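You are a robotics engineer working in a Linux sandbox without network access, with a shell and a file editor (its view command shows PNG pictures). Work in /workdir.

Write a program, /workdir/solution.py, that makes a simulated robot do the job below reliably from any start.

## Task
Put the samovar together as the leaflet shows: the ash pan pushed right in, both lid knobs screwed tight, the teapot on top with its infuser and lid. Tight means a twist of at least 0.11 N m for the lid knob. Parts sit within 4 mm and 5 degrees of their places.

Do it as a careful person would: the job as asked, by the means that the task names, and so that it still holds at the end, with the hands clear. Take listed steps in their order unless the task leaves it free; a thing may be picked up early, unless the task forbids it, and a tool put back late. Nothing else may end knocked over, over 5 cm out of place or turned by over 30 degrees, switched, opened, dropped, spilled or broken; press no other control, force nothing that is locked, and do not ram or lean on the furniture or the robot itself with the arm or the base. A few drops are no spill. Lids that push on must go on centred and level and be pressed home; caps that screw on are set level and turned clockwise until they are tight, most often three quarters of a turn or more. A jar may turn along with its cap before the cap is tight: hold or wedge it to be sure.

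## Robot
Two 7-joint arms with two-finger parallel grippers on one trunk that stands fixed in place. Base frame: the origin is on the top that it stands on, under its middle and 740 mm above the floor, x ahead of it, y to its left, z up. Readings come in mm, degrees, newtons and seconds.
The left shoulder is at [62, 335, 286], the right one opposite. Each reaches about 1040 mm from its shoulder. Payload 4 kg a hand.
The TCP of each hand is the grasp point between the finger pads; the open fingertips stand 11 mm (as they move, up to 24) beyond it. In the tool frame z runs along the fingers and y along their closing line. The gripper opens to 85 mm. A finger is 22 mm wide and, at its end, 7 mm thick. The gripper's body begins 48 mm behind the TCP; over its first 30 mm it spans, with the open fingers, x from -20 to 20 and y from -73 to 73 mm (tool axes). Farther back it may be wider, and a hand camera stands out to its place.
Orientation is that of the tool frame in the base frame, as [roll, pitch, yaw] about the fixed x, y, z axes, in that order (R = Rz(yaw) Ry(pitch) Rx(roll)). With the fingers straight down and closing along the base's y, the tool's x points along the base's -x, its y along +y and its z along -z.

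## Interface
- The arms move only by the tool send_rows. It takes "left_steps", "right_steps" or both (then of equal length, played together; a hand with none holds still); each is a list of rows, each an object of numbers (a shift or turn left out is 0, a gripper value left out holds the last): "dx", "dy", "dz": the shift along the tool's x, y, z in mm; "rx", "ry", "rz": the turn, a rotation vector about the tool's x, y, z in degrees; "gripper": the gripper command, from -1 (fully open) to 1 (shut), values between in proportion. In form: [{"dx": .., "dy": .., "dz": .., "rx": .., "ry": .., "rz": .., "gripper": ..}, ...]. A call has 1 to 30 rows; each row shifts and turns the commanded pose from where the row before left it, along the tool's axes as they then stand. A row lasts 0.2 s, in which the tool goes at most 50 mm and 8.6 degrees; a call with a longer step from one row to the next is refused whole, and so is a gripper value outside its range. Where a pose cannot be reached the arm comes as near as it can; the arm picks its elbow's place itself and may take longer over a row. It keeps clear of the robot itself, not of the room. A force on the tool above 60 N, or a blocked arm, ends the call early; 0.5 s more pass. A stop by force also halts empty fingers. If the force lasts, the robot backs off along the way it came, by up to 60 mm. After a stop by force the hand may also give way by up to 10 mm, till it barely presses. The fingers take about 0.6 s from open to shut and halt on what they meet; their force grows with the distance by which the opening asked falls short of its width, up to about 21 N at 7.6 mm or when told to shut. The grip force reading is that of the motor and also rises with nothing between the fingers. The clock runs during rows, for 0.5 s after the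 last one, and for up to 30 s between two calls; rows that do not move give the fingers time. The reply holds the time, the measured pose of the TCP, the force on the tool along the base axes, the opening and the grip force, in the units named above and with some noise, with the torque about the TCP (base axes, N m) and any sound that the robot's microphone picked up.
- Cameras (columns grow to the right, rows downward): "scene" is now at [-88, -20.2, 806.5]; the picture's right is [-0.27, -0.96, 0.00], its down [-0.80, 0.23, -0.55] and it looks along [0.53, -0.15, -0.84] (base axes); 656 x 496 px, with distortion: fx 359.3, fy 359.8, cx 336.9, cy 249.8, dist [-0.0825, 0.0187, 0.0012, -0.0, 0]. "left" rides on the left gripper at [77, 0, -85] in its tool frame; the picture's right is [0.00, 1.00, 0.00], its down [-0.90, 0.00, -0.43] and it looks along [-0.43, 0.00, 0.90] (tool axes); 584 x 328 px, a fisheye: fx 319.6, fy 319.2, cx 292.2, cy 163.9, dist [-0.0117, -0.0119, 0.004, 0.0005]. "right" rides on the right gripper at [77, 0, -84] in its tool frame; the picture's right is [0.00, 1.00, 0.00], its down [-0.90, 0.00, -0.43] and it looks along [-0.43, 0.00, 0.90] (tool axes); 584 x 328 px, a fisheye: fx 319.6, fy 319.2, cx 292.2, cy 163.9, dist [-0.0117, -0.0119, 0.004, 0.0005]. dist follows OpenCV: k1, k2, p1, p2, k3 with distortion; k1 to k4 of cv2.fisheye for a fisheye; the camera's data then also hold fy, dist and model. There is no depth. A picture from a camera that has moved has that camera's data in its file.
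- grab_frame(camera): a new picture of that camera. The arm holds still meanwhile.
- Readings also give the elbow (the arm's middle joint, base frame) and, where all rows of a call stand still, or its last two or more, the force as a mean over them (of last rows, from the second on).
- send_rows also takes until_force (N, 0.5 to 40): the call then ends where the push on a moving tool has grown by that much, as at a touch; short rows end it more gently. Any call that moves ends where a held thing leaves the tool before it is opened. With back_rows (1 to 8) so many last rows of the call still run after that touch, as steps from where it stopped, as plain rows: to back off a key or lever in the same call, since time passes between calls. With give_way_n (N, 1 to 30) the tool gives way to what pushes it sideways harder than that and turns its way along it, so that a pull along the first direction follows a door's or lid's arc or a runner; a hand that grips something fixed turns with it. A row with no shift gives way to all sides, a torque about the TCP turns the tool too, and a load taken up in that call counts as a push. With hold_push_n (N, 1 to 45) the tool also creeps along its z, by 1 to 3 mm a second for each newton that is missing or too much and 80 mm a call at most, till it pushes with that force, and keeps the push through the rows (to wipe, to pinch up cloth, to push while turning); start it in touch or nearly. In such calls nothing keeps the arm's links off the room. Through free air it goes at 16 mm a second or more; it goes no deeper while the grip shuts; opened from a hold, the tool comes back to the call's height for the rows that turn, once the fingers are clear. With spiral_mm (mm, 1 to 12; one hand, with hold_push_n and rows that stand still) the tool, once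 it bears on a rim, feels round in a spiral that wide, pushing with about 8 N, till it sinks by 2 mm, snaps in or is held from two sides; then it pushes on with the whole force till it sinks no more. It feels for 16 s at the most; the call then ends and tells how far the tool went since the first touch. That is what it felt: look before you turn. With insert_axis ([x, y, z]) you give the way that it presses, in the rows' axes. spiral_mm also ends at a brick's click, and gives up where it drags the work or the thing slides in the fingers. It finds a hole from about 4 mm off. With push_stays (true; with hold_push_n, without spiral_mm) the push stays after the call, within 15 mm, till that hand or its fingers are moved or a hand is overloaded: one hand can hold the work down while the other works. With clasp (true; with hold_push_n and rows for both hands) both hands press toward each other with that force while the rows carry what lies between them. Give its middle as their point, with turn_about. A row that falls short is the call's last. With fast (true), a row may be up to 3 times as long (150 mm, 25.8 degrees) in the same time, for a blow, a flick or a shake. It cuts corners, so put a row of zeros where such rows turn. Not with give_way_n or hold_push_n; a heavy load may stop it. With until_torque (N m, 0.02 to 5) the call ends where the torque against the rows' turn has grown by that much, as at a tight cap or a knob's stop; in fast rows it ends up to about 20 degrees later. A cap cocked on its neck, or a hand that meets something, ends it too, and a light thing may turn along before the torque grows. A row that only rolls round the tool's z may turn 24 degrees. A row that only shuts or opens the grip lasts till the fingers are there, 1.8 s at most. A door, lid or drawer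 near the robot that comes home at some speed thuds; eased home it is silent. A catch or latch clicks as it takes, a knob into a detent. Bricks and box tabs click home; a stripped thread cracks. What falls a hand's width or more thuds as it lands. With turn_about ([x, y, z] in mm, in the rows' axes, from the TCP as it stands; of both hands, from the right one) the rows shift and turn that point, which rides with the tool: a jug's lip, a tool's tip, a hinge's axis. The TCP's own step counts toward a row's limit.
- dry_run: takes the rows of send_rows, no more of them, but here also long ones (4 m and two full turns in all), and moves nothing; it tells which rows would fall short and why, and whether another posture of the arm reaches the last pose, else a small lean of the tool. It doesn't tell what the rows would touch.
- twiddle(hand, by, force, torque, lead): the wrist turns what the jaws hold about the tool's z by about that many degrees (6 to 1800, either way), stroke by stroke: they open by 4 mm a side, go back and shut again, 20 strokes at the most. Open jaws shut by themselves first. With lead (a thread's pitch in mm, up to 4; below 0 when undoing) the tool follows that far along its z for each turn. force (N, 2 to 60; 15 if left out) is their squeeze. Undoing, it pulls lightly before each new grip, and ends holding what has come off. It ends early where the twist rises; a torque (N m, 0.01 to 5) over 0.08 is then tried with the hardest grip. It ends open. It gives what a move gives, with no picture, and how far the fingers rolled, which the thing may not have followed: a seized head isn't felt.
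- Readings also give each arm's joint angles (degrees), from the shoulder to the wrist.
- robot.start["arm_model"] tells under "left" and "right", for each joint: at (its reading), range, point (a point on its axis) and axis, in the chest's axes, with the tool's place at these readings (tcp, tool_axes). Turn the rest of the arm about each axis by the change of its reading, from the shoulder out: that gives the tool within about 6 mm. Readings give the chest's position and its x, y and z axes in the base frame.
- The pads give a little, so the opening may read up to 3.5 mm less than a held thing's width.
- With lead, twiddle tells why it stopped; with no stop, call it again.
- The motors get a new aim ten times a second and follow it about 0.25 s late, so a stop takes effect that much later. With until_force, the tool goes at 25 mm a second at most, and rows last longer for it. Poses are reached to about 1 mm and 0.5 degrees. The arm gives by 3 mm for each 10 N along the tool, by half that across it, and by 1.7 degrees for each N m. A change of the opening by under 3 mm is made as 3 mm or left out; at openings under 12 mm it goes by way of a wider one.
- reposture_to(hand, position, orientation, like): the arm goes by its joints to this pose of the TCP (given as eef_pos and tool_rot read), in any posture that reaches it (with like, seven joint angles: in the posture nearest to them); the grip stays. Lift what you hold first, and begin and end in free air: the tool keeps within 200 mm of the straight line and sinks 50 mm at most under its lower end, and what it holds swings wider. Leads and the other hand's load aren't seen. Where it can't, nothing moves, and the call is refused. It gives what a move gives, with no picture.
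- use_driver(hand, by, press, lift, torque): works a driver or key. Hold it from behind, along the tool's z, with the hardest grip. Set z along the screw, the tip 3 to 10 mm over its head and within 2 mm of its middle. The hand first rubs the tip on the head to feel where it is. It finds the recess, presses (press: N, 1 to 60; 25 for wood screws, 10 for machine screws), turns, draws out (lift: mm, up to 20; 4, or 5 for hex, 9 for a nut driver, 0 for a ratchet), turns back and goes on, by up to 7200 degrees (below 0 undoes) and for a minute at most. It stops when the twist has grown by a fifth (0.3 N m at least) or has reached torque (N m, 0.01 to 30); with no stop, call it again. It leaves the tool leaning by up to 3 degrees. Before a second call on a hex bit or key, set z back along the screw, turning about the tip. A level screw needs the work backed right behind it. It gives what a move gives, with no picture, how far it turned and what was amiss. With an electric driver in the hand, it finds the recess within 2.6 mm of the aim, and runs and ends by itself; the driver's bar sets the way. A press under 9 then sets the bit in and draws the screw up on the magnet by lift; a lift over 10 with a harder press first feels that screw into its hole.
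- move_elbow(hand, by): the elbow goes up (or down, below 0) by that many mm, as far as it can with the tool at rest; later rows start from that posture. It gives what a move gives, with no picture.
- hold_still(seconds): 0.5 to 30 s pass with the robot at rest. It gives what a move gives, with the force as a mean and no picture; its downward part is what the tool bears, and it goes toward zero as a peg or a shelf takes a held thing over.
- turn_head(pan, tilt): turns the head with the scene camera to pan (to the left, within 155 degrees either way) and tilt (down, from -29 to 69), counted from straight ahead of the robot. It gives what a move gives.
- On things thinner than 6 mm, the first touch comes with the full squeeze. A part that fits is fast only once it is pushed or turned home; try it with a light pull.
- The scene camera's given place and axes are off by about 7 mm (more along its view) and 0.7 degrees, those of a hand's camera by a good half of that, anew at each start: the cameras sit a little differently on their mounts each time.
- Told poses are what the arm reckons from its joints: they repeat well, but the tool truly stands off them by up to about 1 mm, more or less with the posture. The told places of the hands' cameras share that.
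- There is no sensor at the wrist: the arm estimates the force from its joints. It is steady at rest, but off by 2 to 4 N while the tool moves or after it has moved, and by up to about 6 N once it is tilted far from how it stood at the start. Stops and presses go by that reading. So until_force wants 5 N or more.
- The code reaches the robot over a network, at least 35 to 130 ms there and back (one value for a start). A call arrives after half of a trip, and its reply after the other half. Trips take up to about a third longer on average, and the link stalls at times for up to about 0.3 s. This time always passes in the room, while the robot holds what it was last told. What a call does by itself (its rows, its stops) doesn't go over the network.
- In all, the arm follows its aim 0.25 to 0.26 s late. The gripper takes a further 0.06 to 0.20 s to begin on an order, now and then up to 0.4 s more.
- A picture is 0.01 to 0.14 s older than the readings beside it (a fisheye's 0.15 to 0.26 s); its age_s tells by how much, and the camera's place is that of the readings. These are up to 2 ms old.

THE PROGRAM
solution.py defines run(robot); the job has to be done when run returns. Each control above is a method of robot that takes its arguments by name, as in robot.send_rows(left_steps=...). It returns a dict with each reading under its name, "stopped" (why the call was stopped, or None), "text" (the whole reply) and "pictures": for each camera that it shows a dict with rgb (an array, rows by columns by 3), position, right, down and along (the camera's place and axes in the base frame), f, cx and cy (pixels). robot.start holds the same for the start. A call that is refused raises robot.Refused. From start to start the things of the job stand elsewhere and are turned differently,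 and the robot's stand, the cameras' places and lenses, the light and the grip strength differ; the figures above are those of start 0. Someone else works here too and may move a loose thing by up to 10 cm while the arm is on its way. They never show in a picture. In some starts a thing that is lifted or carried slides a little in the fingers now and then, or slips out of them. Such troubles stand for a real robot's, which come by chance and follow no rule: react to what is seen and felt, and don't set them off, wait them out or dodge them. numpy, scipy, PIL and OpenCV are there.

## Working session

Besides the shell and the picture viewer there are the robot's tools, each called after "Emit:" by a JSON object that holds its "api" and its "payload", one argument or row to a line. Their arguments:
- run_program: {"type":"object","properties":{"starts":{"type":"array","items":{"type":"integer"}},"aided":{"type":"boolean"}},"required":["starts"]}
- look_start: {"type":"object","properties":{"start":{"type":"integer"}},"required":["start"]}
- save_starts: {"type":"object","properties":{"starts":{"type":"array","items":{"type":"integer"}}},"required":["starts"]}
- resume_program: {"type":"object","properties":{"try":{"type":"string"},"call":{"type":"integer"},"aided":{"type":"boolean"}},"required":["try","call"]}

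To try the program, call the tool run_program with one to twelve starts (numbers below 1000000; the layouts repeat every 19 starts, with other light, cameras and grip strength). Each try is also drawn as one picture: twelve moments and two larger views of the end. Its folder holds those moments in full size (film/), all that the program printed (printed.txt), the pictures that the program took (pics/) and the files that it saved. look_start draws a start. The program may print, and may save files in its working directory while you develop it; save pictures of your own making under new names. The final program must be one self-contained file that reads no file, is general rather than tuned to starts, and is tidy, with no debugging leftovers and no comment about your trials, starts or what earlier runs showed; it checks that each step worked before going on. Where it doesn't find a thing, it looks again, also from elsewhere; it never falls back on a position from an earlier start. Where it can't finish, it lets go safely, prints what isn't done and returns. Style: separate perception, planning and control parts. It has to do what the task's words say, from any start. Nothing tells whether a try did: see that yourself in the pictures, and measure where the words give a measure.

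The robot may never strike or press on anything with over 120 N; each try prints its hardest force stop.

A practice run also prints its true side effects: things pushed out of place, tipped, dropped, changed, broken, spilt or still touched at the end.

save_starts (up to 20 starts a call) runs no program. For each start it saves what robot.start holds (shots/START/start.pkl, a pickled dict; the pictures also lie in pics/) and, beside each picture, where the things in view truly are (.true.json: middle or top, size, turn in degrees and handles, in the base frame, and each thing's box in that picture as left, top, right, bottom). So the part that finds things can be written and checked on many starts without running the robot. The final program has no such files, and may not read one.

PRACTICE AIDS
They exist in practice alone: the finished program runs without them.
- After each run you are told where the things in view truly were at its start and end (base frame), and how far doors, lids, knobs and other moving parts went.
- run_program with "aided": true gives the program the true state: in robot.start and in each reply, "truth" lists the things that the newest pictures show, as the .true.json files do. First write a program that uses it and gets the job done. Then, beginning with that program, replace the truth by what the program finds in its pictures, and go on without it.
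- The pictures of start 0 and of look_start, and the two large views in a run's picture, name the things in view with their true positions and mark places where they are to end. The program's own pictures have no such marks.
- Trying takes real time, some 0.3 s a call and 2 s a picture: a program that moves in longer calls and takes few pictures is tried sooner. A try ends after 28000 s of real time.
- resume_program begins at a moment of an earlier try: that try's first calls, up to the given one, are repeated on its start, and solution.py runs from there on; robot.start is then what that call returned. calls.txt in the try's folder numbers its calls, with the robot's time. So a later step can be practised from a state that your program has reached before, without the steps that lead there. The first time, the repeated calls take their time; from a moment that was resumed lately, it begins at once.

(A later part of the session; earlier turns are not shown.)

```bash
cd /workdir; cat src/d_body.py src/e_camera.py
```

```text
from c_parts import *  # DEV


def spin_matrices(axis, angles):
    K = np.cross(np.eye(3), axis)
    a = np.radians(angles)[:, None, None]
    return np.eye(3) + np.sin(a) * K + (1 - np.cos(a)) * (K @ K)


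def hand_balls(opening):
    """Balls (x, y, z, radius) that cover the gripper and its camera, in the tool's frame."""
    y, tip, knuckle = opening / 2, finger_tip(opening), 60 + opening / 12
    half = [(x, y + dy, tip - 0.5, 0.5) for x in (-10.5, 0, 10.5) for dy in (0.5, 6.5)]
    half += [(x, y + dy, tip - dz, 3.5) for x in (-7.5, 0, 7.5) for dy in (3.5, 9.5) for dz in (9, 17, 25, 33)]
    half += [(x, y + 11, tip - 42, 9) for x in (-7, 7)] + [(x, y + 21, tip - 52, 12) for x in (-8, 8)]
    half += [(x, knuckle - 13, tip - 86, 16) for x in (-7, 7)] + [(0, (y + knuckle) / 2 + 4, tip - 69, 17)]
    half += [(0, 18, -70, 24), (0, 44, -92, 24), (45, 25, -165, 36)]
    middle = [(0, 0, -100, 42), (0, 0, -125, 42), (0, 0, -150, 46), (78, 0, -99, 28), (50, 0, -122, 28)]
    return np.vstack([half, np.multiply(half, (1, -1, 1, 1)), middle])


class Arm:
    """Kinematics of one arm; joint angles come as arrays of shape (n, 7)."""

    # Balls that cover the links: between which joints, how far along, and the radius.
    LINKS = np.array([(0, 1, -0.6, 55), (0, 1, 0, 52), (0, 1, 0.5, 52), (1, 3, 0, 62), (1, 3, 0.15, 56), (1, 3, 0.3, 54),
                      (1, 3, 0.45, 54), (1, 3, 0.6, 54), (1, 3, 0.75, 56), (1, 3, 0.88, 60), (3, 5, 0, 66),
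                      (3, 5, 0.2, 56), (3, 5, 0.4, 50), (3, 5, 0.6, 48), (3, 5, 0.8, 52), (5, 6, 0, 56),
                      (5, 6, 0.35, 52), (5, 6, 0.7, 46), (5, 6, 1, 46), (5, 6, 1.3, 44)])

    def __init__(self, model, chest):
        points, axes = np.array(model["point"], float), unit(model["axis"])
        tool = pose(model["tcp"], Rotation.from_matrix(np.array(model["tool_axes"]).T).as_matrix())
        for i, angle in enumerate(model["at"]):
            back = pose(points[i]) @ turn(axes[i], -angle) @ pose(-points[i])
            points[i + 1:], axes[i + 1:] = apply(back, points[i + 1:]), axes[i + 1:] @ back[:3, :3].T
            tool = back @ tool
        self.points, self.axes, self.tool = apply(chest, points), axes @ chest[:3, :3].T, chest @ tool
        self.signs = np.sign(self.axes[:, 1] + self.axes[:, 2])
        self.clockwise = np.sign(self.axes[6] @ self.tool[:3, 2])  # the sense of the last joint
        self.low, self.high = np.array(model["range"], float).T
        self.low[5] = 5.0
        self.shoulder = self.points[1]
        self.upper, self.fore = self.points[3, 2] - self.points[1, 2], self.points[5, 2] - self.points[3, 2]
        self.hand = self.tool[2, 3] - self.points[5, 2]

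    def forward(self, q):
        """Joint points, joint axes and the tool's pose."""
        q = np.atleast_2d(q)
        R, p = np.tile(np.eye(3), (len(q), 1, 1)), np.tile(self.points[0], (len(q), 1))
        points, axes = np.empty((len(q), 7, 3)), np.empty((len(q), 7, 3))
        links = np.diff(np.vstack([self.points, self.tool[:3, 3]]), axis=0)
        for i in range(7):
            points[:, i], axes[:, i] = p, R @ self.axes[i]
            R = R @ spin_matrices(self.axes[i], q[:, i])
            p = p + R @ links[i]
        T = np.tile(np.eye(4), (len(q), 1, 1))
        T[:, :3, :3], T[:, :3, 3] = R @ self.tool[:3, :3], p
        return points, axes, T

    def tool_pose(self, q):
        return self.forward(q)[2][0]

    def link_balls(self, q):
        """The middles of the links' balls, and the tool's pose."""
        points, _, T = self.forward(q)
        a, b, s = self.LINKS[:, 0].astype(int), self.LINKS[:, 1].astype(int), self.LINKS[:, 2:3]
        return points[:, a] * (1 - s) + points[:, b] * s, T

    def balls(self, q, opening):
        """All balls of the arm in one posture."""
        links, T = self.link_balls(q)
        hand = hand_balls(opening)
        return np.vstack([np.c_[links[0], self.LINKS[:, 3]], np.c_[apply(T[0], hand[:, :3]), hand[:, 3]]])

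    def slack(self, q):
        """How far the joints are from their ends."""
        return np.minimum(q - self.low, self.high - q).min(axis=-1)

    def reaches(self, T):
        span = np.linalg.norm(T[..., :3, 3] - self.hand * T[..., :3, 2] - self.shoulder, axis=-1)
        return (span > 260) & (span < self.upper + self.fore - 8)

    def refine(self, q, T, rounds=5):
        """The postures nearest to q that put the tool at T, and which of them do."""
        q = np.array(q, float, ndmin=2)
        for i in range(rounds + 1):
            points, axes, now = self.forward(q)
            D = T[..., :3, :3] @ now[:, :3, :3].transpose(0, 2, 1)
            twist = 0.5 * np.stack([D[:, 2, 1] - D[:, 1, 2], D[:, 0, 2] - D[:, 2, 0], D[:, 1, 0] - D[:, 0, 1]], 1)
            error = np.hstack([T[..., :3, 3] - now[:, :3, 3], 300 * twist])
            done = np.linalg.norm(error, axis=1) < 0.3
            if i == rounds or done.all():
                return q, done
            J = np.concatenate([np.cross(axes, now[:, None, :3, 3] - points), 300 * axes], axis=2)
            step = J @ np.linalg.solve(J.transpose(0, 2, 1) @ J + 20 * np.eye(6), error[..., None])
            q += np.clip(np.degrees(step[..., 0]), -15, 15)

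    def postures(self, T):
        """Rough postures that put the tool at T with the elbow in a row of places."""
        if not self.reaches(T):
            return np.empty((0, 7))
        reach = T[:3, 3] - self.hand * T[:3, 2] - self.shoulder
        span = np.linalg.norm(reach)
        along = reach / span
        up = unit(Z - along * along[2] + 1e-6 * X)
        foot = (span ** 2 + self.upper ** 2 - self.fore ** 2) / (2 * span)
        a = np.radians(np.arange(-90, 91, 10))[:, None]
        elbow = foot * along + np.sqrt(self.upper ** 2 - foot ** 2) * (np.cos(a) * up + np.sin(a) * np.cross(along, up))
        side, elbow = np.repeat([1, -1], len(elbow)), np.tile(elbow, (2, 1))
        q1 = np.degrees(np.arctan2(side * elbow[:, 1], side * elbow[:, 0]))
        q2 = side * np.degrees(np.arccos(np.clip(elbow[:, 2] / self.upper, -1, 1)))
        R = spin_matrices(Z, q1) @ spin_matrices(Y, q2)
        fore = np.einsum("nji,nj->ni", R, unit(reach - elbow))
        q3, q4 = np.degrees(np.arctan2(fore[:, 1], fore[:, 0])), np.degrees(np.arccos(fore[:, 2]))
        R = R @ spin_matrices(Z, q3) @ spin_matrices(Y, q4)
        W = R.transpose(0, 2, 1) @ T[:3, :3] @ self.tool[:3, :3].T
        q5, q7 = np.degrees(np.arctan2(W[:, 1, 2], W[:, 0, 2])), np.degrees(np.arctan2(W[:, 2, 1], -W[:, 2, 0]))
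        q = np.column_stack([q1, q2, q3, q4, q5, np.degrees(np.arccos(np.clip(W[:, 2, 2], -1, 1))), q7]) * self.signs
        return q[self.slack(q) > 3]


@dataclass
class World:
    """What is known to stand where."""
    things: dict = field(default_factory=lambda: {"mast": np.eye(4), "head": np.eye(4)})
    table: tuple = None  # its pose and its half sizes
    fitted: list = field(default_factory=list)

    def changed(self, **poses):
        """A copy with some things elsewhere, or without those given as None."""
        things = {name: T for name, T in {**self.things, **poses}.items() if T is not None}
        return World(things, self.table, self.fitted)

    def middle(self, name):
        return apply(self.things[name], SHAPES[kind_of(name)].centre)

    def samovar(self, boiler=None):
        """The poses of the boiler and of all that is fitted to it, if need be for another pose of the boiler."""
        change = np.eye(4) if boiler is None else boiler @ inverse(self.things["boiler"])
        return {name: change @ self.things[name] for name in ("boiler", *self.fitted)}

    def goal(self, seat):
        """Where a part is to sit, given where the part that carries it does."""
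        boiler = self.things["boiler"]
        carrier = nearest_alike(seat.on, self.things[seat.on], boiler @ PLACES[seat.on])
        return pose([*apply(carrier @ inverse(PLACES[seat.on]), seat.place)[:2], seat.place[2]], boiler[:3, :3])

    def inside_table(self, points):
        T, half = self.table
        return (half - np.abs(apply(inverse(T), points)[..., :2])).min(-1)

    def floor(self, points):
        """The height of what a loose part would rest on at these points."""
        if "block" not in self.things:
            return np.zeros(points.shape[:-1])
        return BLOCK[2] * (np.abs(apply(inverse(self.things["block"]), points)[..., :2]) < BLOCK[:2]).all(-1)

    def has_place(self, name, T):
        """Whether a thing at that pose would stand on the table and clear of the others."""
        shape = SHAPES[kind_of(name)]
        points = apply(T, np.vstack([shape.skin, shape.centre]))
        return self.inside_table(points[-1]) > -10 and self.changed(**{name: None}).room(points[None], 0.0)[0] > -6

    def room(self, centres, radii, enough=40.0, table=True):
        """The least gap between each set of balls and the table or the things on it."""
        points, radii = centres.reshape(-1, 3), np.broadcast_to(radii, centres.shape[:-1]).ravel()
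        d = np.minimum(points[:, 2] - radii + (0 if table else enough), enough)
        for name, T in self.things.items():
            shape = SHAPES[kind_of(name)]
            near = np.flatnonzero(np.sum((points - self.middle(name)) ** 2, 1) < (shape.radius + radii + enough) ** 2)
            if len(near):
                d[near] = np.minimum(d[near], shape.distance((points[near] - T[:3, 3]) @ T[:3, :3]) - radii[near])
        return d.reshape(centres.shape[:-1]).min(-1)
from d_body import *  # DEV

# ======================================================================================
# Perception
# ======================================================================================


FAR = 1e5


class Picture:
    """One picture with its camera. Pixels are (column, row)."""

    def __init__(self, camera, data, mount=np.eye(4)):
        axes = Rotation.from_matrix(np.column_stack([data["right"], data["down"], data["along"]])).as_matrix()
        self.camera, self.told = camera, pose(data["position"], axes)
        self.T = self.told @ mount
        self.focal, self.middle = np.array([data["f"], data.get("fy", data["f"])]), np.array([data["cx"], data["cy"]])
        self.fisheye, self.dist = data.get("model") == "fisheye", np.array(data.get("dist", np.zeros(5)), float)
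        self.rgb = np.asarray(data["rgb"], np.float32) / 255
        self.range = np.zeros(self.rgb.shape[:2], np.float32)  # how far each pixel sees before the robot is in the way
        self.range[3:-3, 3:-3] = FAR
        self.white = self.tints = self.light = None
        self.tool = self.opening = None  # of the hand that carries the camera

    @property
    def eye(self):
        return self.T[:3, 3]

    @property
    def open(self):
        return self.range == FAR

    def distort(self, xy):
        k, r2 = self.dist, np.sum(xy ** 2, -1, keepdims=True)
        if self.fisheye:
            return xy * (1 + r2 * (k[0] + r2 * (k[1] + r2 * (k[2] + r2 * k[3]))))
        r2, cross = np.minimum(r2, 2.5), 2 * xy[..., :1] * xy[..., 1:]
        return xy * (1 + r2 * (k[0] + r2 * (k[1] + r2 * k[4]))) + k[2:4] * cross + k[3:1:-1] * (r2 + 2 * xy ** 2)

    def project(self, points):
        p = (points - self.eye) @ self.T[:3, :3]
        if self.fisheye:
            xy = unit(p[..., :2]) * np.minimum(np.arctan2(np.hypot(p[..., :1], p[..., 1:2]), p[..., 2:]), 1.6)
        else:
            xy = np.clip(p[..., :2] / np.maximum(p[..., 2:], 1.0), -5, 5)
        return self.distort(xy) * self.focal + self.middle

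    def rays(self, pixels):
        xy = seen = (pixels - self.middle) / self.focal
        for _ in range(8):
            xy = xy + seen - self.distort(xy)
        r = np.linalg.norm(xy, axis=-1, keepdims=True)
        p = np.concatenate([unit(xy) * np.sin(r), np.cos(r)] if self.fisheye else [xy, np.ones_like(r)], -1)
        return unit(p) @ self.T[:3, :3].T

    def on_level(self, pixels, z=0.0):
        rays = self.rays(pixels)
        return self.eye + rays * (z - self.eye[2]) / np.minimum(rays[..., 2:], -0.02)

    def pixel_size(self, point):
        return np.linalg.norm(point - self.eye) / self.focal[0]

    def silhouette(self, lumps, grow=0):
        """A mask of what these convex sets of points cover."""
        mask = np.zeros(self.range.shape, np.uint8)
        for points in lumps:
            points = points[(points - self.eye) @ self.T[:3, 2] > 5]
            if len(points):
                cv2.fillConvexPoly(mask, cv2.convexHull(self.project(points).round().astype(np.int32)), 1)
        return cv2.dilate(mask, np.ones((2 * grow + 1,) * 2, np.uint8)) > 0

    def outline_of(self, shape, T, grow=0):
        return self.silhouette((apply(T, points) for points in shape.lumps()), grow)

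    def hide_balls(self, balls):
        a = np.linspace(0, 2 * np.pi, 12, endpoint=False)[:, None]
        circle = np.cos(a) * X + np.sin(a) * Y
        for ball in balls:
            way = ball[:3] - self.eye
            covered = self.silhouette([apply(frame(ball[:3], way, self.T[:3, 0]), (ball[3] + 8) * circle)])
            self.range[covered] = np.minimum(self.range[covered], np.linalg.norm(way) - ball[3])

    def hide_fingers(self):
        self.range[self.outline_of(fingers_shape(self.opening), self.tool, 3)] = 0

    def shows_at(self, pixels, depth):
        return sample(self.range, pixels, cv2.INTER_NEAREST) > depth

    def shows(self, points):
        return self.shows_at(self.project(points), np.linalg.norm(points - self.eye, axis=-1))

    def unmasked(self):
        twin = copy.copy(self)
        twin.range = np.full_like(self.range, FAR)
        return twin

    def balance(self, world, white=None):
        """Takes the table's colour as white, or the one given if little of the table shows."""
        pixels = np.mgrid[0:self.rgb.shape[1]:5, 0:self.rgb.shape[0]:5].reshape(2, -1).T.astype(float)
        points, smooth = self.on_level(pixels), cv2.GaussianBlur(self.rgb, (0, 0), 0.7)
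        bare = (world.inside_table(points) > 20) & self.shows(points)
        bare[bare] = cast_all(world.things, self.eye, self.rays(pixels[bare]))[1] == TABLE
        if bare.sum() > 150 or white is None:
            white = table_white(sample(smooth, pixels[bare] if bare.sum() > 150 else pixels))
        self.white, self.tints = white, tints(smooth, white).astype(np.float32)
        self.light = cv2.GaussianBlur((self.rgb * 0.75 / white.mean()).astype(np.float32) ** 2.2, (0, 0), 0.6)


def in_sight(things):
    return [(name, T) for name, T in things.items() if name not in ("head", "wall")]


def cast_all(things, eye, rays):
    """Distance, material, normal and owner of the first surface that each ray meets."""
    depth, material = eye[2] / np.maximum(-rays[:, 2], 1e-3), np.full(len(rays), TABLE)
    normal, owner = np.tile(Z, (len(rays), 1)), np.full(len(rays), "", object)
    for name, T in in_sight(things):
        d, m, n = SHAPES[kind_of(name)].cast(apply(inverse(T), eye), rays @ T[:3, :3])
        first = d < depth
        depth[first], material[first], normal[first], owner[first] = d[first], m[first], n[first] @ T[:3, :3].T, name
    return depth, material, normal, owner


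def sample(image, pixels, how=cv2.INTER_LINEAR):
    """The image's values at pixels of any array shape; zero outside."""
    flat = pixels.reshape(-1, 2).astype(np.float32)
    padded = np.vstack([flat, np.zeros((1000 - len(flat) % 1000, 2), np.float32)]).reshape(-1, 1000, 2)
    return cv2.remap(image, padded, None, how).reshape(-1, *image.shape[2:])[:len(flat)].reshape(pixels.shape[:-1] + image.shape[2:])


def tints(rgb, white):
    """Redness, yellowness and brightness as logarithms, all zero for the table."""
    log = np.log(rgb / white + 0.03)
    return np.stack([log[..., 0] - log[..., 1], log[..., 1] - log[..., 2], np.log(np.mean(rgb / white, -1) + 0.03)], -1)


# Each material's tints lie along a line: its end in the shade, its end in the light, and the spread about it.
TINTS = np.array([
    [(0.01, 0.02, -0.45), (0.00, 0.00, 0.10), (0.025, 0.03, 0.22)],
    [(0.64, 0.56, -0.90), (0.17, 0.18, 0.00), (0.07, 0.08, 0.40)],
    [(0.32, 1.15, -1.50), (0.08, 0.27, 0.00), (0.07, 0.15, 0.42)],
    [(0.25, 0.37, -0.95), (0.17, 0.24, 0.00), (0.04, 0.05, 0.22)],
    [(-0.9, -0.1, -0.90), (-0.2, -0.04, -0.3), (0.10, 0.07, 0.32)],
    [(0.12, 0.12, -2.60), (0.03, 0.01, -1.10), (0.08, 0.08, 0.25)],
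    [(0.30, 0.18, -2.00), (0.18, 0.09, -0.75), (0.06, 0.08, 0.25)],
    [(0.06, 0.07, -1.75), (0.01, 0.02, -0.70), (0.045, 0.05, 0.22)],
    [(0.02, 0.02, -0.75), (0.00, 0.00, 0.25), (0.045, 0.05, 0.30)],
    [(0.03, 0.04, -0.60), (0.00, 0.00, 0.20), (0.06, 0.06, 0.28)],
    [(0.17, 0.12, -3.20), (0.08, 0.08, -1.80), (0.14, 0.15, 0.32)],
    [(0.00, 0.00, -2.00), (0.00, 0.00, 0.00), (9.00, 9.00, 9.00)],
], np.float32)

# How plainly an edge between two materials shows.
CONTRAST = np.clip(0.3 + cdist(*[TINTS[:, :2].mean(1) * (1.5, 1.5, 0.7)] * 2), 0, 1)


def misfit(tint, material):
    shade, light, spread = np.moveaxis(TINTS[material], -2, 0)
    off, line = (tint - shade) / spread, (light - shade) / spread
    along, length = np.einsum("...i,...i", off, line), np.sum(line ** 2, -1)
    nearest = np.clip(along / length, 0, 1)
    return np.einsum("...i,...i", off, off) - nearest * (2 * along - nearest * length)


def suits(tint, material):
    """From 0 to 1, how well tints suit a material."""
    return 1 / (1 + (misfit(tint, material) / 10) ** 2)


def likelihood(tint, material):
    shade, light, spread = TINTS[material]
    volume = 2 * np.pi * np.prod(spread) * (2.5 + np.linalg.norm((light - shade) / spread))
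    return np.maximum(-misfit(tint, material) / 2 - np.log(volume), -5)


def table_white(rgb):
    """The table's colour among these samples: the commonest of the pale, bright ones."""
    t = tints(rgb, np.ones(3))
    rgb = rgb[np.abs(t[:, :2]).max(1) < max(0.25, np.percentile(np.abs(t[:, :2]).max(1), 5))]
    white = np.median(rgb[rgb.mean(1) >= np.percentile(rgb.mean(1), 50)], 0)
    t = tints(rgb, white)
    return np.median(rgb[(np.abs(t[:, :2]).max(1) < 0.08) & (np.abs(t[:, 2]) < 0.3)], 0)


def find_table(pictures):
    """The rectangle that holds most of what looks like the table: its pose, with x lengthwise, and half sizes."""
    cell, reach = 8.0, 1400
    grid = np.mgrid[-reach:reach:cell, -reach:reach:cell, 0:1].transpose(1, 2, 3, 0)[:, :, 0]
    ahead = (np.abs(grid[..., 0] - 250) < 250) & (np.abs(grid[..., 1]) < 300)
    votes, counts = np.zeros((2, *grid.shape[:2]), np.float32)
    for picture in pictures:
        seen, rgb = picture.shows(grid), sample(cv2.blur(picture.rgb, (3, 3)), picture.project(grid))
        if (seen & ahead).sum() > 300:
            t = tints(rgb, table_white(rgb[seen & ahead]))
            votes += seen * np.where((np.abs(t[..., :2]).max(-1) < 0.07) & (t[..., 2] > -0.5), 1, -1)
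            counts += seen
    patches = ndimage.label(ndimage.binary_opening(votes > 0))[0]
    votes[(votes > 0) & ~np.isin(patches, patches[ahead & (patches > 0)])] = 0
    votes, best = votes / np.maximum(counts, 1) - 0.02, (-np.inf,)
    for yaw in np.arange(-45, 45, 1.0):
        turned = sample(votes, (grid @ rotation(Z, yaw).T)[..., 1::-1] / cell + reach / cell)
        total, low, high = cv2.integral(turned), np.full(2, len(votes) // 2 - 15), np.full(2, len(votes) // 2 + 15)
        for axis in (0, 1) * 3:
            sums = np.take(total, high[1 - axis], 1 - axis) - np.take(total, low[1 - axis], 1 - axis)
            high[axis] = np.argmax(sums - np.minimum.accumulate(sums))
            low[axis] = np.argmin(sums[:high[axis] + 1])
        best = max(best, (sums[high[1]] - sums[low[1]], yaw, *low, *high))
    low, high = (np.reshape(best[2:], (2, 2)) - 0.5) * cell - reach
    T, half = turn(Z, best[1]) @ shift(*(low + high) / 2), (high - low) / 2
    return (T, half) if half[0] > half[1] else (T @ turn(Z, 90), half[::-1])


def wall_behind(table, leaflet):
    """The wall runs along the table's long edge at the leaflet's back."""
    T, half = table
    if T[:3, 1] @ leaflet[:3, 1] < 0:
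        T = T @ turn(Z, 180)
    return T @ shift(y=min(half[1], TABLE_DEPTH - half[1]) + 10)
```

```bash
cd /workdir; cat src/f_vision.py
```

```text
from e_camera import *  # DEV


class Faces:
    """Samples of one thing's surface that a picture should show, and the share of the thing that they are."""

    def __init__(self, picture, things, name):
        shape, T = SHAPES[kind_of(name)], things[name]
        corners = picture.project(apply(T, shape.skin))
        low, high = corners.min(0) - 2, corners.max(0) + 2
        self.step = max(1.0, np.sqrt(np.prod(high - low) / 1000))
        pixels = np.mgrid[low[0]:high[0]:self.step, low[1]:high[1]:self.step].reshape(2, -1).T
        rays = picture.rays(pixels)
        depth, material, _ = shape.cast(apply(inverse(T), picture.eye), rays @ T[:3, :3])
        hit = np.flatnonzero(np.isfinite(depth))
        others = {each: pose for each, pose in things.items() if each != name}
        seen = hit[(cast_all(others, picture.eye, rays[hit])[0] > depth[hit] - 2) & picture.shows_at(pixels[hit], depth[hit])]
        self.points, self.pixels = picture.eye + rays[seen] * depth[seen, None], pixels[seen]
        self.material, self.share = material[seen], len(seen) / max(len(hit), 1)


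class Edges:
    """Samples of one thing's edges that a picture should show."""

    def __init__(self, picture, things, name, spacing=None):
        shape, T, eye = SHAPES[kind_of(name)], things[name], picture.eye
        size = picture.pixel_size(apply(T, shape.centre))
        points, tangents = shape.edges(apply(inverse(T), eye), size * (spacing or np.clip(shape.radius / size / 20, 1.5, 4)))
        points, tangents = apply(T, points), tangents @ T[:3, :3].T
        sides = np.cross(unit(points - eye), tangents)
        keep = picture.shows(points) & (np.linalg.norm(sides, axis=1) > 0.3)
        points, tangents, sides = points[keep], tangents[keep], unit(sides[keep])
        rays = unit(np.vstack([unit(points - eye) + way * sides for way in (-3e-4, 3e-4)]))
        depth, material, normal, _ = (np.array(np.split(each, 2)) for each in cast_all(things, eye, rays))
        depth = depth - np.linalg.norm(points - eye, axis=1)
        sharp = (np.abs(depth[0] - depth[1]) > 3) | (material[0] != material[1])
        keep = (depth.max(0) > -1.5) & (np.abs(depth.min(0)) < 5) & (sharp | (np.sum(normal[0] * normal[1], 1) < 0.7))
        self.materials, self.worth = material[:, keep], np.where(sharp, CONTRAST[material[0], material[1]], 0.15)[keep]
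        self.lay(picture, points[keep], tangents[keep])

    def lay(self, picture, points, tangents):
        """Finds where the samples lie in the picture and how they run there."""
        self.picture, self.points, self.pixels = picture, points, picture.project(points)
        sides = unit(np.cross(points - picture.eye, tangents))
        self.along = unit(picture.project(points + 0.01 * tangents) - self.pixels)
        across = (picture.project(points + 0.01 * sides) - self.pixels) / 0.01
        across -= self.along * np.sum(across * self.along, 1, keepdims=True)
        self.across, self.slopes = unit(across), sides * np.linalg.norm(across, axis=1, keepdims=True)
        self.direction = np.round(np.arctan2(across[:, 1], across[:, 0]) * 6 / np.pi).astype(int) % 6

    def matches(self, reach):
        """Where steps in colour lie across each sample, in pixels, and how much each looks like that edge."""
        picture, s = self.picture, np.arange(-reach - 1.5, reach + 1.51, 0.5)
        line = self.pixels[:, None] + self.across[:, None] * s[:, None]
        lines = np.array([sample(picture.light, line + k * self.along[:, None]) for k in (-1, 0, 1)])
        light = lines.mean(0)
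        step = np.linalg.norm(light[:, 2:] - light[:, :-2], axis=2)
        slant = np.linalg.norm(lines[2] - lines[0], axis=2)[:, 3:-3] / 2
        before, peak, after = step[:, 1:-3], step[:, 2:-2], step[:, 3:-1]
        strength = (peak - slant) / (light[:, 3:-3].mean(2) + 0.005) ** 0.55
        shown = picture.shows_at(line[:, 3:-3], np.linalg.norm(self.points - picture.eye, axis=1)[:, None])
        strength *= (peak >= before) & (peak > after) & shown
        tint = sample(picture.tints, line)
        colours = suits(tint[:, :-6], self.materials[0, :, None]) + suits(tint[:, 6:], self.materials[1, :, None])
        offsets = s[3:-3] + np.clip(0.25 * (before - after) / np.minimum(before - 2 * peak + after, -1e-9), -0.3, 0.3)
        return offsets, np.clip((strength - 0.03) / 0.2, 0, 2) ** 0.7 * (0.3 + 0.35 * colours)

    def rates(self, pivot):
        """How many pixels the samples move for each shift and turn of the pivot's frame."""
        turning = np.radians(np.cross(self.points - pivot[:3, 3], self.slopes))
        return np.hstack([self.slopes @ pivot[:3, :3], turning @ pivot[:3, :3]])


class PadEdges(Edges):
    """Samples of the edges of the finger pads, as the hand's own camera sees them."""

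    def __init__(self, picture):
        lines = PAD_LINES + (0, picture.opening / 2, finger_tip(picture.opening))
        lines = apply(picture.tool, np.vstack([lines, lines * (1, -1, 1)]))
        points, tangents = along_lines(lines, 1.0)
        self.materials, self.worth = np.full((2, len(points)), ANY), np.ones(len(points))
        self.lay(picture.unmasked(), points, tangents)


@dataclass
class Group:
    """Things that move as one, and how far they may be off in shifts and turns of the pivot's frame."""
    names: list
    pivot: np.ndarray
    freedom: tuple
    focus: float = np.inf  # edges farther than this from the pivot count little


def screw(x):
    return pose(x[:3], Rotation.from_rotvec(x[3:], degrees=True).as_matrix())


def adjust(pictures, things, groups, reaches=(5, 2.5), mount=np.zeros(6)):
    """Moves the groups till their edges lie on those in the pictures. Given a freedom, the camera's mount moves too."""
    spread, start = np.concatenate([*(group.freedom for group in groups), mount]) + 1e-4, dict(things)
    x, things, mounted = np.zeros(len(spread)), dict(things), [picture.T for picture in pictures]
    for reach in reaches:
        rows = []
        for picture, (k, group) in itertools.product(pictures, enumerate(groups)):
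            for name in group.names:
                edges = Edges(picture, things, name)
                J = np.zeros((len(edges.points), len(x)))
                J[:, 6 * k:6 * k + 6], J[:, -6:] = edges.rates(group.pivot), -edges.rates(picture.T)
                found, strength = edges.matches(reach)
                near = np.exp(-np.sum((edges.points - group.pivot[:3, 3]) ** 2, 1) / group.focus ** 2)
                rows.append((J, found + (J @ x)[:, None], strength, edges.worth * (0.05 + near)))
        for picture in (picture for picture in pictures if mount.any() and picture.tool is not None):
            edges = PadEdges(picture)
            J = np.hstack([np.zeros((len(edges.points), len(x) - 6)), -edges.rates(picture.T)])
            found, strength = edges.matches(min(reach, 3))
            found, strength = (np.pad(each, ((0, 0), (0, rows[0][1].shape[1] - strength.shape[1]))) for each in
                               np.broadcast_arrays(found, strength))
            rows.append((J, found + (J @ x)[:, None], strength, edges.worth))
        J, offsets, strengths, worth = map(np.concatenate, zip(*rows))
        for width in np.geomspace(reach * 0.7, 0.6, 10):
            odds = strengths * np.exp(-0.5 * ((offsets - (J @ x)[:, None]) / width) ** 2)
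            odds *= (worth / (odds.sum(1) + 0.15))[:, None]
            x = np.linalg.solve(J.T @ (J * odds.sum(1)[:, None]) + np.diag(spread ** -2.0), J.T @ np.sum(odds * offsets, 1))
        for k, group in enumerate(groups):
            change = group.pivot @ screw(x[6 * k:6 * k + 6]) @ inverse(group.pivot)
            things.update({name: change @ start[name] for name in group.names})
        for picture, T in zip(pictures, mounted):
            picture.T = T @ screw(x[-6:])
    return things


@dataclass
class Verdict:
    """How much of a thing is in view, and how well its edges and colours agree with the picture."""
    share: float
    edges: float
    colours: float

    @property
    def quality(self):
        return self.edges * self.colours

    @property
    def found(self):
        return self.share > 0.35 and self.quality > 0.5 + 0.15 * (1 - self.share)


def judge(picture, things, name):
    faces, edges = Faces(picture, things, name), Edges(picture, things, name)
    if len(faces.points) < 10 or len(edges.points) < 10:
        return Verdict(0.0, 0.0, 0.0)
    offsets, strengths = edges.matches(2.0)
    support = np.minimum(2 * strengths, 1) * np.exp(-0.5 * (offsets / 1.2) ** 2)
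    colours = suits(sample(picture.tints, faces.pixels), faces.material)
    return Verdict(faces.share, np.average(support.max(1), weights=edges.worth), colours.mean())


def edge_maps(picture):
    """For each of six directions and each pixel, what speaks for an edge."""
    smooth = cv2.GaussianBlur(picture.rgb, (0, 0), 0.7)
    dx, dy = (cv2.Sobel(smooth, -1, *way, scale=1 / 8) / (smooth.mean(2, keepdims=True) + 0.2) for way in ((1, 0), (0, 1)))
    steps = [np.abs(dx * np.cos(a) + dy * np.sin(a)).max(2) for a in np.arange(6, dtype=np.float32) * np.pi / 6]
    return np.array([cv2.GaussianBlur(np.clip(18 * (step - across) - 0.2, 0, 1.3), (0, 0), 0.8) - 0.25
                     for step, across in zip(steps, steps[3:] + steps[:3])])


def shift_to_pads(pictures):
    """The shift of a hand's camera, in its own frame, with which the pads are where its pictures show them."""
    picture, edges = pictures[0], PadEdges(pictures[0])
    maps = np.sum([edge_maps(each) for each in pictures], 0)
    shifts = np.mgrid[-10:10.1:0.8, -10:10.1:0.8, -15:15.1:1.5].reshape(3, -1).T
    pixels = picture.project(edges.points - (shifts @ picture.T[:3, :3].T)[:, None])
    scores = sum(sample(maps[i], pixels[:, edges.direction == i]).sum(1) for i in range(6))
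    return pose(shifts[scores.argmax()])


SEEDS = dict(boiler=2, lid=2, infuser=8, knob=5, handle=5)


class Evidence:
    """For each pixel, what speaks for each material and for edges of six directions, beyond the things known."""

    def __init__(self, picture, world):
        self.picture = picture
        self.likely = np.array([likelihood(picture.tints, material) for material in range(ANY)])
        self.known = np.logaddexp(self.likely[TABLE], -2.5)
        T, half = world.table
        top = apply(T, np.mgrid[-1:1:40j, -1:1:40j, 0:1].reshape(3, -1).T * [*(half - 8), 0])
        self.clear = picture.open & picture.silhouette([top])
        self.steps, self.stack = edge_maps(picture), None
        for name, T in in_sight(world.things):
            self.explain(name, T)

    def explain(self, name, T):
        covered = self.picture.outline_of(SHAPES[kind_of(name)], T, 1)
        if name == "block":
            self.known[covered] = np.logaddexp(self.likely[WOOD][covered], -2.5)
            self.steps[:, covered] *= 0.5
        else:
            self.clear &= ~covered
        self.stack = None

    def at(self, channels, pixels):
        if self.stack is None:
            self.stack = np.concatenate([np.clip((self.likely - self.known) / 2, -1, 1), self.steps]) * self.clear
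            self.stack[[STEEL, CREAM]] = 0
            self.stack[:, [0, -1]] = self.stack[:, :, [0, -1]] = 0
        height, width = self.clear.shape
        columns, rows = (np.clip(pixels[..., i] + 0.5, 0, end - 1).astype(np.int32) for i, end in enumerate((width, height)))
        return self.stack.ravel()[(channels * height + rows) * width + columns]

    def slide_group(self, things, step, count):
        """The best of the shifts of these things that lie on a level grid, after its score."""
        picture, samples = self.picture.unmasked(), []
        for name in things:
            faces = Faces(picture, things, name)
            edges, plain = Edges(picture, things, name, 1.5 * faces.step), faces.material < ANY
            samples += [(faces.points[plain], faces.material[plain], np.full(plain.sum(), faces.step ** 2)),
                        (edges.points, ANY + edges.direction, 5 * edges.worth * faces.step)]
        points, channels, weights = map(np.concatenate, zip(*samples))
        offsets = step * np.mgrid[-count:count + 1, -count:count + 1].reshape(2, -1).T
        pixels = picture.project(points)
        rates = np.array([(picture.project(points + axis) - pixels).ravel() for axis in (X, Y)])
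        scores = self.at(channels, pixels + (offsets @ rates).reshape(len(offsets), -1, 2)) @ weights
        return scores.max(), np.append(offsets[scores.argmax()], 0)

    def slide(self, kind, T, step, count):
        """The best of the poses that lie on a level grid about T, after its score."""
        score, offset = self.slide_group({kind: T}, step, count)
        return score, moved(T, offset)

    def best_near(self, kind, rest, spot, span):
        """The best pose of a part that rests in that way within span of a spot on its floor, after its score."""
        shape, size, upright = SHAPES[kind], self.picture.pixel_size(spot), rest[0] % 180 == rest[1] % 180 == 0
        period = 360 if not upright else 0 if REPEATS[kind] == ROUND else 360 / REPEATS[kind]
        step, bulky = max(1.3 * size, span / 10), upright and kind in ("boiler", "lid", "teapot")
        rounds = [(np.arange(0, period, 60 if bulky else 20), step, int(span / step) + 1), ([-7, 0, 7], step / 2.5, 4)]
        rounds += [(np.arange(0, period, 10), step / 6, 1)] * bulky + [([-3, 0, 3], step / 6, 3)]
        score, T = 0.0, resting(kind, rest, spot[0], spot[1], 0, spot[2])
        for yaws, step, count in rounds:
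            about = pose(T[:3, 3] if bulky else apply(T, shape.centre))
            tries = [self.slide(kind, about @ turn(Z, yaw) @ inverse(about) @ T, step, count) for yaw in (yaws if period else [0])]
            score, T = max(tries, key=lambda found: found[0])
            if score < 0:
                break
        return score, T

    def seeds(self, kind, world):
        """Spots on the table or the block where the part's colours gather."""
        shape, (T, half), cell = SHAPES[kind], world.table, 4.0
        grid = apply(T, np.mgrid[-half[0]:half[0]:cell, -half[1]:half[1]:cell, 0:1].transpose(1, 2, 3, 0)[:, :, 0])
        grid[..., 2] = world.floor(grid)
        pixels = self.picture.project(grid + shape.centre[2] * Z)
        signs = np.maximum(0, np.max([self.at(material, pixels) for material in SIGNS[kind]], 0))
        busy = np.maximum(0, np.max([self.at(ANY + direction, pixels) for direction in range(6)], 0))
        signs, busy = (ndimage.gaussian_filter(each, shape.radius / cell / 3.5) for each in (signs, busy))
        signs *= np.minimum(1, 12 * busy)
        peaks = (signs == ndimage.maximum_filter(signs, int(1.5 * shape.radius / cell) | 1)) & (signs > 0.05)
        return grid[peaks][np.argsort(-signs[peaks])]


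def level_group(world, name, slack=8.0, yaw=10.0):
    """A thing on its own, free to shift and turn on its floor."""
    return Group([name], pose(world.middle(name)), (slack, slack, 0, 0, 0, yaw))


def discover(picture, world, names, fallen=()):
    """Looks all over the table for these things, and returns the poses of those that it finds."""
    evidence, found, world = Evidence(picture, world), {}, world.changed()

    def candidates(name):
        kind = kind_of(name)
        for spot in evidence.seeds(kind, world)[:SEEDS.get(kind, 3)]:
            for rest in RESTS[kind][:None if kind in (*fallen, "knob") else 1]:
                score, T = evidence.best_near(kind, rest, spot, SHAPES[kind].radius * 0.6 + 6)
                for flip in FLIPS.get(kind, [0]) if score > 0 else []:
                    there = world.changed(**{name: T @ turn(Z, flip)})
                    things = adjust([picture], there.things, [level_group(there, name)], (4, 2))
                    verdict = judge(picture, things, name)
                    if verdict.found and world.has_place(name, things[name]):
                        yield evidence.slide(kind, things[name], 0.0, 0)[0] * verdict.quality ** 2, name, things[name]

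    for batch in (["boiler"], ["lid", "block", "teapot"], ["ring", "potlid", "pan", "insert"], ["infuser", "knob", "handle"]):
        for _ in range(2):
            wanted = {kind_of(name): name for name in reversed(names) if kind_of(name) in batch and name not in found}
            offers = sorted((offer for name in wanted.values() for offer in candidates(name)), key=lambda offer: -offer[0])
            for _, name, T in offers:
                if name not in found and world.has_place(name, T):
                    found[name] = world.things[name] = T
                    evidence.explain(name, T)
            if not offers:
                break
    return found


def find_leaflet(pictures, world):
    """Where the leaflet's rows of drawings match best: how many of the twelve do, and its pose."""
    panels = np.array([(x, y, 0) for y in (220, 131, 40) for x in (-147, -49, 49, 147)])
    hues = np.array([1, 1, 1, 1, 1, 1, 1, 1, -1, -1, 1, 1])
    marks = apply(LEAFLET_FACE, panels[:, None] + [(-8, -8, 0), (8, -8, 0), (0, 8, 0), (-44, 0, 0), (44, 0, 0)])
    layers = []
    for picture in pictures:
        shown = picture.open & ~np.any([picture.outline_of(SHAPES[kind_of(name)], T, 2) for name, T in in_sight(world.things)
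                                        if name != "leaflet"], 0)
        layers.append(np.dstack([picture.tints[..., 0], suits(picture.tints, CREAM), shown]).astype(np.float32))

    def match(spots, R):
        scores = []
        for picture, layer in zip(pictures, layers):
            red, paper, shown = np.moveaxis(sample(layer, picture.project(spots[:, None, None] + marks @ R.T)), -1, 0)
            ink = np.clip(hues * (red[..., :3].mean(-1) - red[..., 3:].mean(-1)) / (0.09 + 0.04 * hues), 0, 1)
            facing = (picture.eye - spots - R @ LEAFLET_FACE[:3, 3]) @ R @ LEAFLET_FACE[:3, 2] > 30
            scores.append((1.5 * ink * paper[..., 3:].min(-1) - 0.5) * shown.min(-1) * facing[:, None])
        total = np.sum(scores, (0, 2))
        return total.max(), np.max(scores, 0)[total.argmax()].sum(), pose(spots[total.argmax()], R)

    T, half = world.table
    back = np.mgrid[100 - half[0]:half[0] - 100:16, 0:half[1] - 60:16, 0:1].reshape(3, -1).T
    best = max((match(apply(T, back * side), T[:3, :3] @ rotation(Z, 90 - 90 * side + yaw))
                for side in (1, -1) for yaw in range(-42, 43, 6)), key=lambda found: found[0])[2]
    near = np.mgrid[-20:21:4, -20:21:4, 0:1].reshape(3, -1).T + best[:3, 3]
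    return max((match(near, best[:3, :3] @ rotation(Z, yaw)) for yaw in range(-6, 7)), key=lambda found: found[0])[1:]
```

```bash
cd /workdir; cat src/f_watch.py
```

```text
from f_vision import *  # DEV

NAMES = ["boiler", "block"] + [seat.name for seat in SEATS]
HAND_MOUNT = np.array([2.5, 2.5, 4.5, 0.4, 0.4, 0.4])
HEAD_MOUNT = np.array([6, 6, 9, 0.8, 0.8, 0.8])


class Watcher:
    """Keeps the world up to date from pictures."""

    def __init__(self):
        self.world = World()
        self.mounts, self.whites = {}, {}
        self.grain = {}  # for each thing, the size of a pixel where it was last measured
        self.lost, self.fallen = set(), set()
        self.drawings = 0.0  # how many of the leaflet's drawings were made out
        self.spots = np.mgrid[-200:1200:35, -900:900:35, 12:13].reshape(3, -1).T.astype(float)
        self.searched = np.zeros(len(self.spots), bool)

    def picture(self, camera, data, bodies):
        """A picture with the robot masked out. Each body holds an arm's balls, its tool's pose and its opening."""
        picture = Picture(camera, data, self.mounts.get(camera, np.eye(4)))
        for hand, (balls, tool, opening) in bodies.items():
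            picture.hide_balls(balls[:14] if hand == camera else balls)
            if hand == camera:
                picture.tool, picture.opening = tool, opening
                if hand not in self.mounts:
                    self.mounts[hand] = shift_to_pads([picture])
                    picture.T = picture.told @ self.mounts[hand]
                picture.hide_fingers()
        if self.world.table is not None:
            picture.balance(self.world, self.whites.get(camera))
            self.whites[camera] = picture.white
        return picture

    def missing(self):
        return [name for name in NAMES[1:] if name not in self.world.things or name in self.lost]

    def note(self, picture, name, T):
        self.world.things[name] = T
        self.grain[name] = picture.pixel_size(self.world.middle(name))
        self.lost.discard(name)

    def lose(self, name, fell=False):
        self.lost.add(name)
        self.fallen |= {kind_of(name)} if fell else set()
        self.searched[:] = False

    def read_room(self, pictures):
        """Finds the table, the larger things, the leaflet and the wall."""
        world = self.world
        world.table = find_table([picture for picture in pictures if picture.camera == "scene"])
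        for picture in pictures:
            picture.balance(world)
            wanted = [name for name in ("boiler", "lid") if name not in world.things]
            for name, T in discover(picture, world, wanted).items() if wanted else ():
                self.note(picture, name, T)
        self.drawings, world.things["leaflet"] = find_leaflet(pictures, world)
        world.things["wall"] = wall_behind(world.table, world.things["leaflet"])

    def sight_boiler(self, picture):
        """Finds the boiler anew, before anything is fitted to it."""
        found = discover(picture, World(table=self.world.table), ["boiler"])
        if found and picture.pixel_size(found["boiler"][:3, 3]) < 0.8 * self.grain.get("boiler", np.inf):
            self.note(picture, "boiler", found["boiler"])
        return bool(found)

    def calibrate_hand(self, pictures):
        """Finds how a hand's camera sits on its mount from several views of the boiler, and which way that faces."""
        bare, trials = World(table=self.world.table), []
        mount = self.mounts[pictures[0].camera] @ shift_to_pads(pictures)
        for picture in pictures:
            picture.T = picture.told @ mount
            picture.hide_fingers()
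        evidences = [Evidence(picture, bare) for picture in pictures]
        boiler = [Group(["boiler"], self.world.things["boiler"], (8, 8, 0, 0, 0, 5))]
        things = adjust(pictures, {"boiler": boiler[0].pivot}, boiler, (12, 6), HAND_MOUNT)
        for flip in FLIPS["boiler"]:
            T = things["boiler"] @ turn(Z, flip)
            trials.append((sum(each.slide("boiler", T, 0.0, 0)[0] * each.picture.pixel_size(T[:3, 3]) ** 2 for each in evidences), T))
        things = adjust(pictures, {"boiler": max(trials, key=lambda trial: trial[0])[1]}, boiler, (4, 2), HAND_MOUNT)
        if np.median([judge(picture, things, "boiler").quality for picture in pictures]) < 0.45:
            raise Trouble("the views of the boiler don't agree")
        self.mounts[pictures[0].camera] = inverse(pictures[0].told) @ pictures[0].T
        self.note(pictures[-1], "boiler", things["boiler"])

    def calibrate_head(self, pictures):
        """Finds how the scene camera sits from the things that the hands have seen; forgets what only it has seen."""
        picture, world = pictures[-1], self.world
        found = discover(picture, World(table=world.table), ["boiler"])
        if found:
            ways = [apply(T, (0, 0, 120)) - picture.eye for T in (found["boiler"], world.things["boiler"])]
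            picture.T = pose(picture.eye, swing(*ways) @ picture.T[:3, :3])
        self.world = world = world.changed(**{name: None for name, grain in self.grain.items() if grain > 1.8})
        adjust([picture], world.things, [Group(list(set(NAMES) & set(world.things)), np.eye(4), np.zeros(6))], (6, 3, 2), HEAD_MOUNT)
        self.mounts["scene"] = inverse(picture.told) @ picture.T
        for each in pictures:
            each.T = each.told @ self.mounts["scene"]

    def review(self, picture):
        """Checks the loose things that a picture shows, and looks in it for those that are missing."""
        world, absent, sought = self.world, set(), self.missing()
        if Faces(picture, {"boiler": world.things["boiler"]}, "boiler").share > 0.6:
            things, verdict = self.fit_samovar(picture, world)
            if verdict.share > 0.4 and (verdict.quality < 0.25 or gap(things["boiler"], world.things["boiler"])[0] > 12):
                self.lose("boiler")
                raise Trouble("the samovar is not where it was")
        for name in set(NAMES[1:]) - {*world.fitted, *sought}:
            if Faces(picture, world.things, name).share > 0.6:
                things = adjust([picture], world.things, [level_group(world, name, 3, 4)], (4, 2))
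                verdict, finer = judge(picture, things, name), self.grain[name] / picture.pixel_size(world.middle(name))
                if verdict.quality < 0.3:
                    absent.add(name)
                if name in absent or finer > 1.5 or (finer > 0.8 and not verdict.found):
                    sought.append(name)
                elif finer > 0.8:
                    self.note(picture, name, things[name])
        found = discover(picture, world.changed(**dict.fromkeys(sought)), sought, self.fallen) if sought else {}
        for name, T in found.items():
            alikes = [each for each in sought if kind_of(each) == kind_of(name)]
            name = min(alikes, key=lambda each: self.strangeness(each, T, each in absent))
            self.note(picture, name, T)
            sought.remove(name)
        for name in absent.intersection(sought):
            self.lose(name)
        spots, rays = self.spots, unit(self.spots - picture.eye)
        distance = np.linalg.norm(spots - picture.eye, axis=1)
        self.searched |= picture.shows(spots) & (distance < 520) & (cast_all(world.things, picture.eye, rays)[0] > distance - 40)

    def strangeness(self, name, T, absent):
        """How unlikely it is that the thing seen at T is the one of that name."""
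        if name not in self.world.things:
            return 60.0
        distance = np.linalg.norm(apply(T, SHAPES[kind_of(name)].centre) - self.world.middle(name))
        return min(distance, 50.0) if absent or name in self.lost else distance

    def spot_to_search(self, name):
        """Where to look next for a thing; None when all of the table has been searched."""
        left = ~self.searched & (self.world.inside_table(self.spots) > 0)
        left &= self.world.changed(**{name: None}).room(self.spots[:, None], 0.0) > 5
        if not left.any():
            return None
        likely = self.world.middle(name if name in self.world.things else "boiler")
        spots = self.spots[left]
        worth = np.exp(-cdist(spots, spots, "sqeuclidean") / 130 ** 2) @ np.exp(-np.linalg.norm(spots - likely, axis=1) / 150)
        return spots[worth.argmax()]

    def give_up_on(self, spot):
        self.searched |= np.linalg.norm(self.spots - spot, axis=1) < 80

    def measure(self, pictures, name):
        """Measures a loose part from close by."""
        world, kind = self.world, kind_of(name)
        T = world.things[name]
        steady = T[2, 2] > 0.999 and abs(T[2, 3]) < 1
        group = Group([name], pose(world.middle(name)), (3, 3, 0, 0, 0, 6) if steady else (3, 3, 1.5, 2, 2, 6))
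        things = adjust(pictures, world.things, [group], (6, 3, 2))
        verdicts = [judge(picture, things, name) for picture in pictures]
        if not any(verdict.found for verdict in verdicts) or any(v.share > 0.5 and v.quality < 0.3 for v in verdicts):
            self.lose(name)
            raise Trouble(f"the {kind} is not where it was")
        self.note(pictures[-1], name, things[name])

    def fit_samovar(self, picture, world, focus=None):
        """The things of a world with its samovar laid on the picture, and how well that lies there."""
        names, boiler = list(world.samovar()), world.things["boiler"]
        things = adjust([picture], world.things, [Group(names, boiler, (5, 5, 0, 0, 0, 3))], (7, 3))
        if focus is not None:
            things = adjust([picture], things, [Group(names, pose(focus), (0.7, 0.7, 0, 0, 0, 0.2), 45.0)], (2,))
        return things, judge(picture, things, "lid" if "lid" in names else "boiler")

    def follow_samovar(self, picture, focus=None):
        """Measures the boiler and all that is fitted to it as one, with most weight about a point."""
        world = self.world
        if Faces(picture, world.things, "lid" if "lid" in world.fitted else "boiler").share > 0.1:
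            things, verdict = self.fit_samovar(picture, world, focus)
            if verdict.quality < 0.35:
                self.lose("boiler")
                raise Trouble("the samovar is not where it was")
            world.things.update(things)

    def sight_samovar(self, picture):
        """Looks for the samovar near where it was, and tells whether it was found."""
        world, T = self.world, self.world.things["boiler"]
        evidence = Evidence(picture, world.changed(**dict.fromkeys(world.samovar())))
        for yaws, step, count in ([0], 10, 14), (range(-48, 49, 8), 3, 6), (range(-6, 7, 2), 1.5, 3):
            tries = [(*evidence.slide_group(world.samovar(T @ turn(Z, yaw)), step, count), yaw) for yaw in yaws]
            _, offset, yaw = max(tries, key=lambda found: found[0])
            T = moved(T @ turn(Z, yaw), offset)
        things, verdict = self.fit_samovar(picture, world.changed(**world.samovar(T)))
        if verdict.found:
            world.things.update(things)
        return verdict.found

    def in_fingers(self, picture, name, tool, held):
        """How the part in the fingers seems to lie in the tool's frame; None if it can't be made out."""
        best = None
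        for dx, dz in [(0, 0), (0, 6), (0, 12), (5, 3), (-5, 3), (0, -5)]:
            things = {**self.world.things, name: tool @ shift(dx, 0, dz) @ held}
            things = adjust([picture], things, [Group([name], tool @ shift(z=15), (4, 0.4, 4, 0.5, 8, 0.5))], (7, 3, 2))
            quality = judge(picture, things, name).quality
            if quality > (best[0] if best else 0.4):
                best = quality, inverse(tool) @ things[name]
            if quality > 0.62:
                break

    def apart(self, picture, name, A, B):
        """By how many pixels the edges of a thing at two poses lie apart."""
        edges = Edges(picture, {name: A}, name)
        moves = picture.project(apply(B @ inverse(A), edges.points)) - edges.pixels
        return np.sqrt(np.sum(edges.worth * np.sum(moves * edges.across, 1) ** 2) / (edges.worth.sum() + 1e-6))

    def inspect(self, pictures, name):
        """Measures a part that was just let go of; False if it is not there."""
        world = self.world
        freedom = (2, 2, 1.5, 2, 2, 4)
        things = adjust(pictures, world.things, [Group([name], pose(world.middle(name)), freedom)], (7, 3, 2))
        if max(judge(picture, things, name).quality for picture in pictures) < 0.4:
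            return False
        self.note(pictures[-1], name, things[name])
        return True
```

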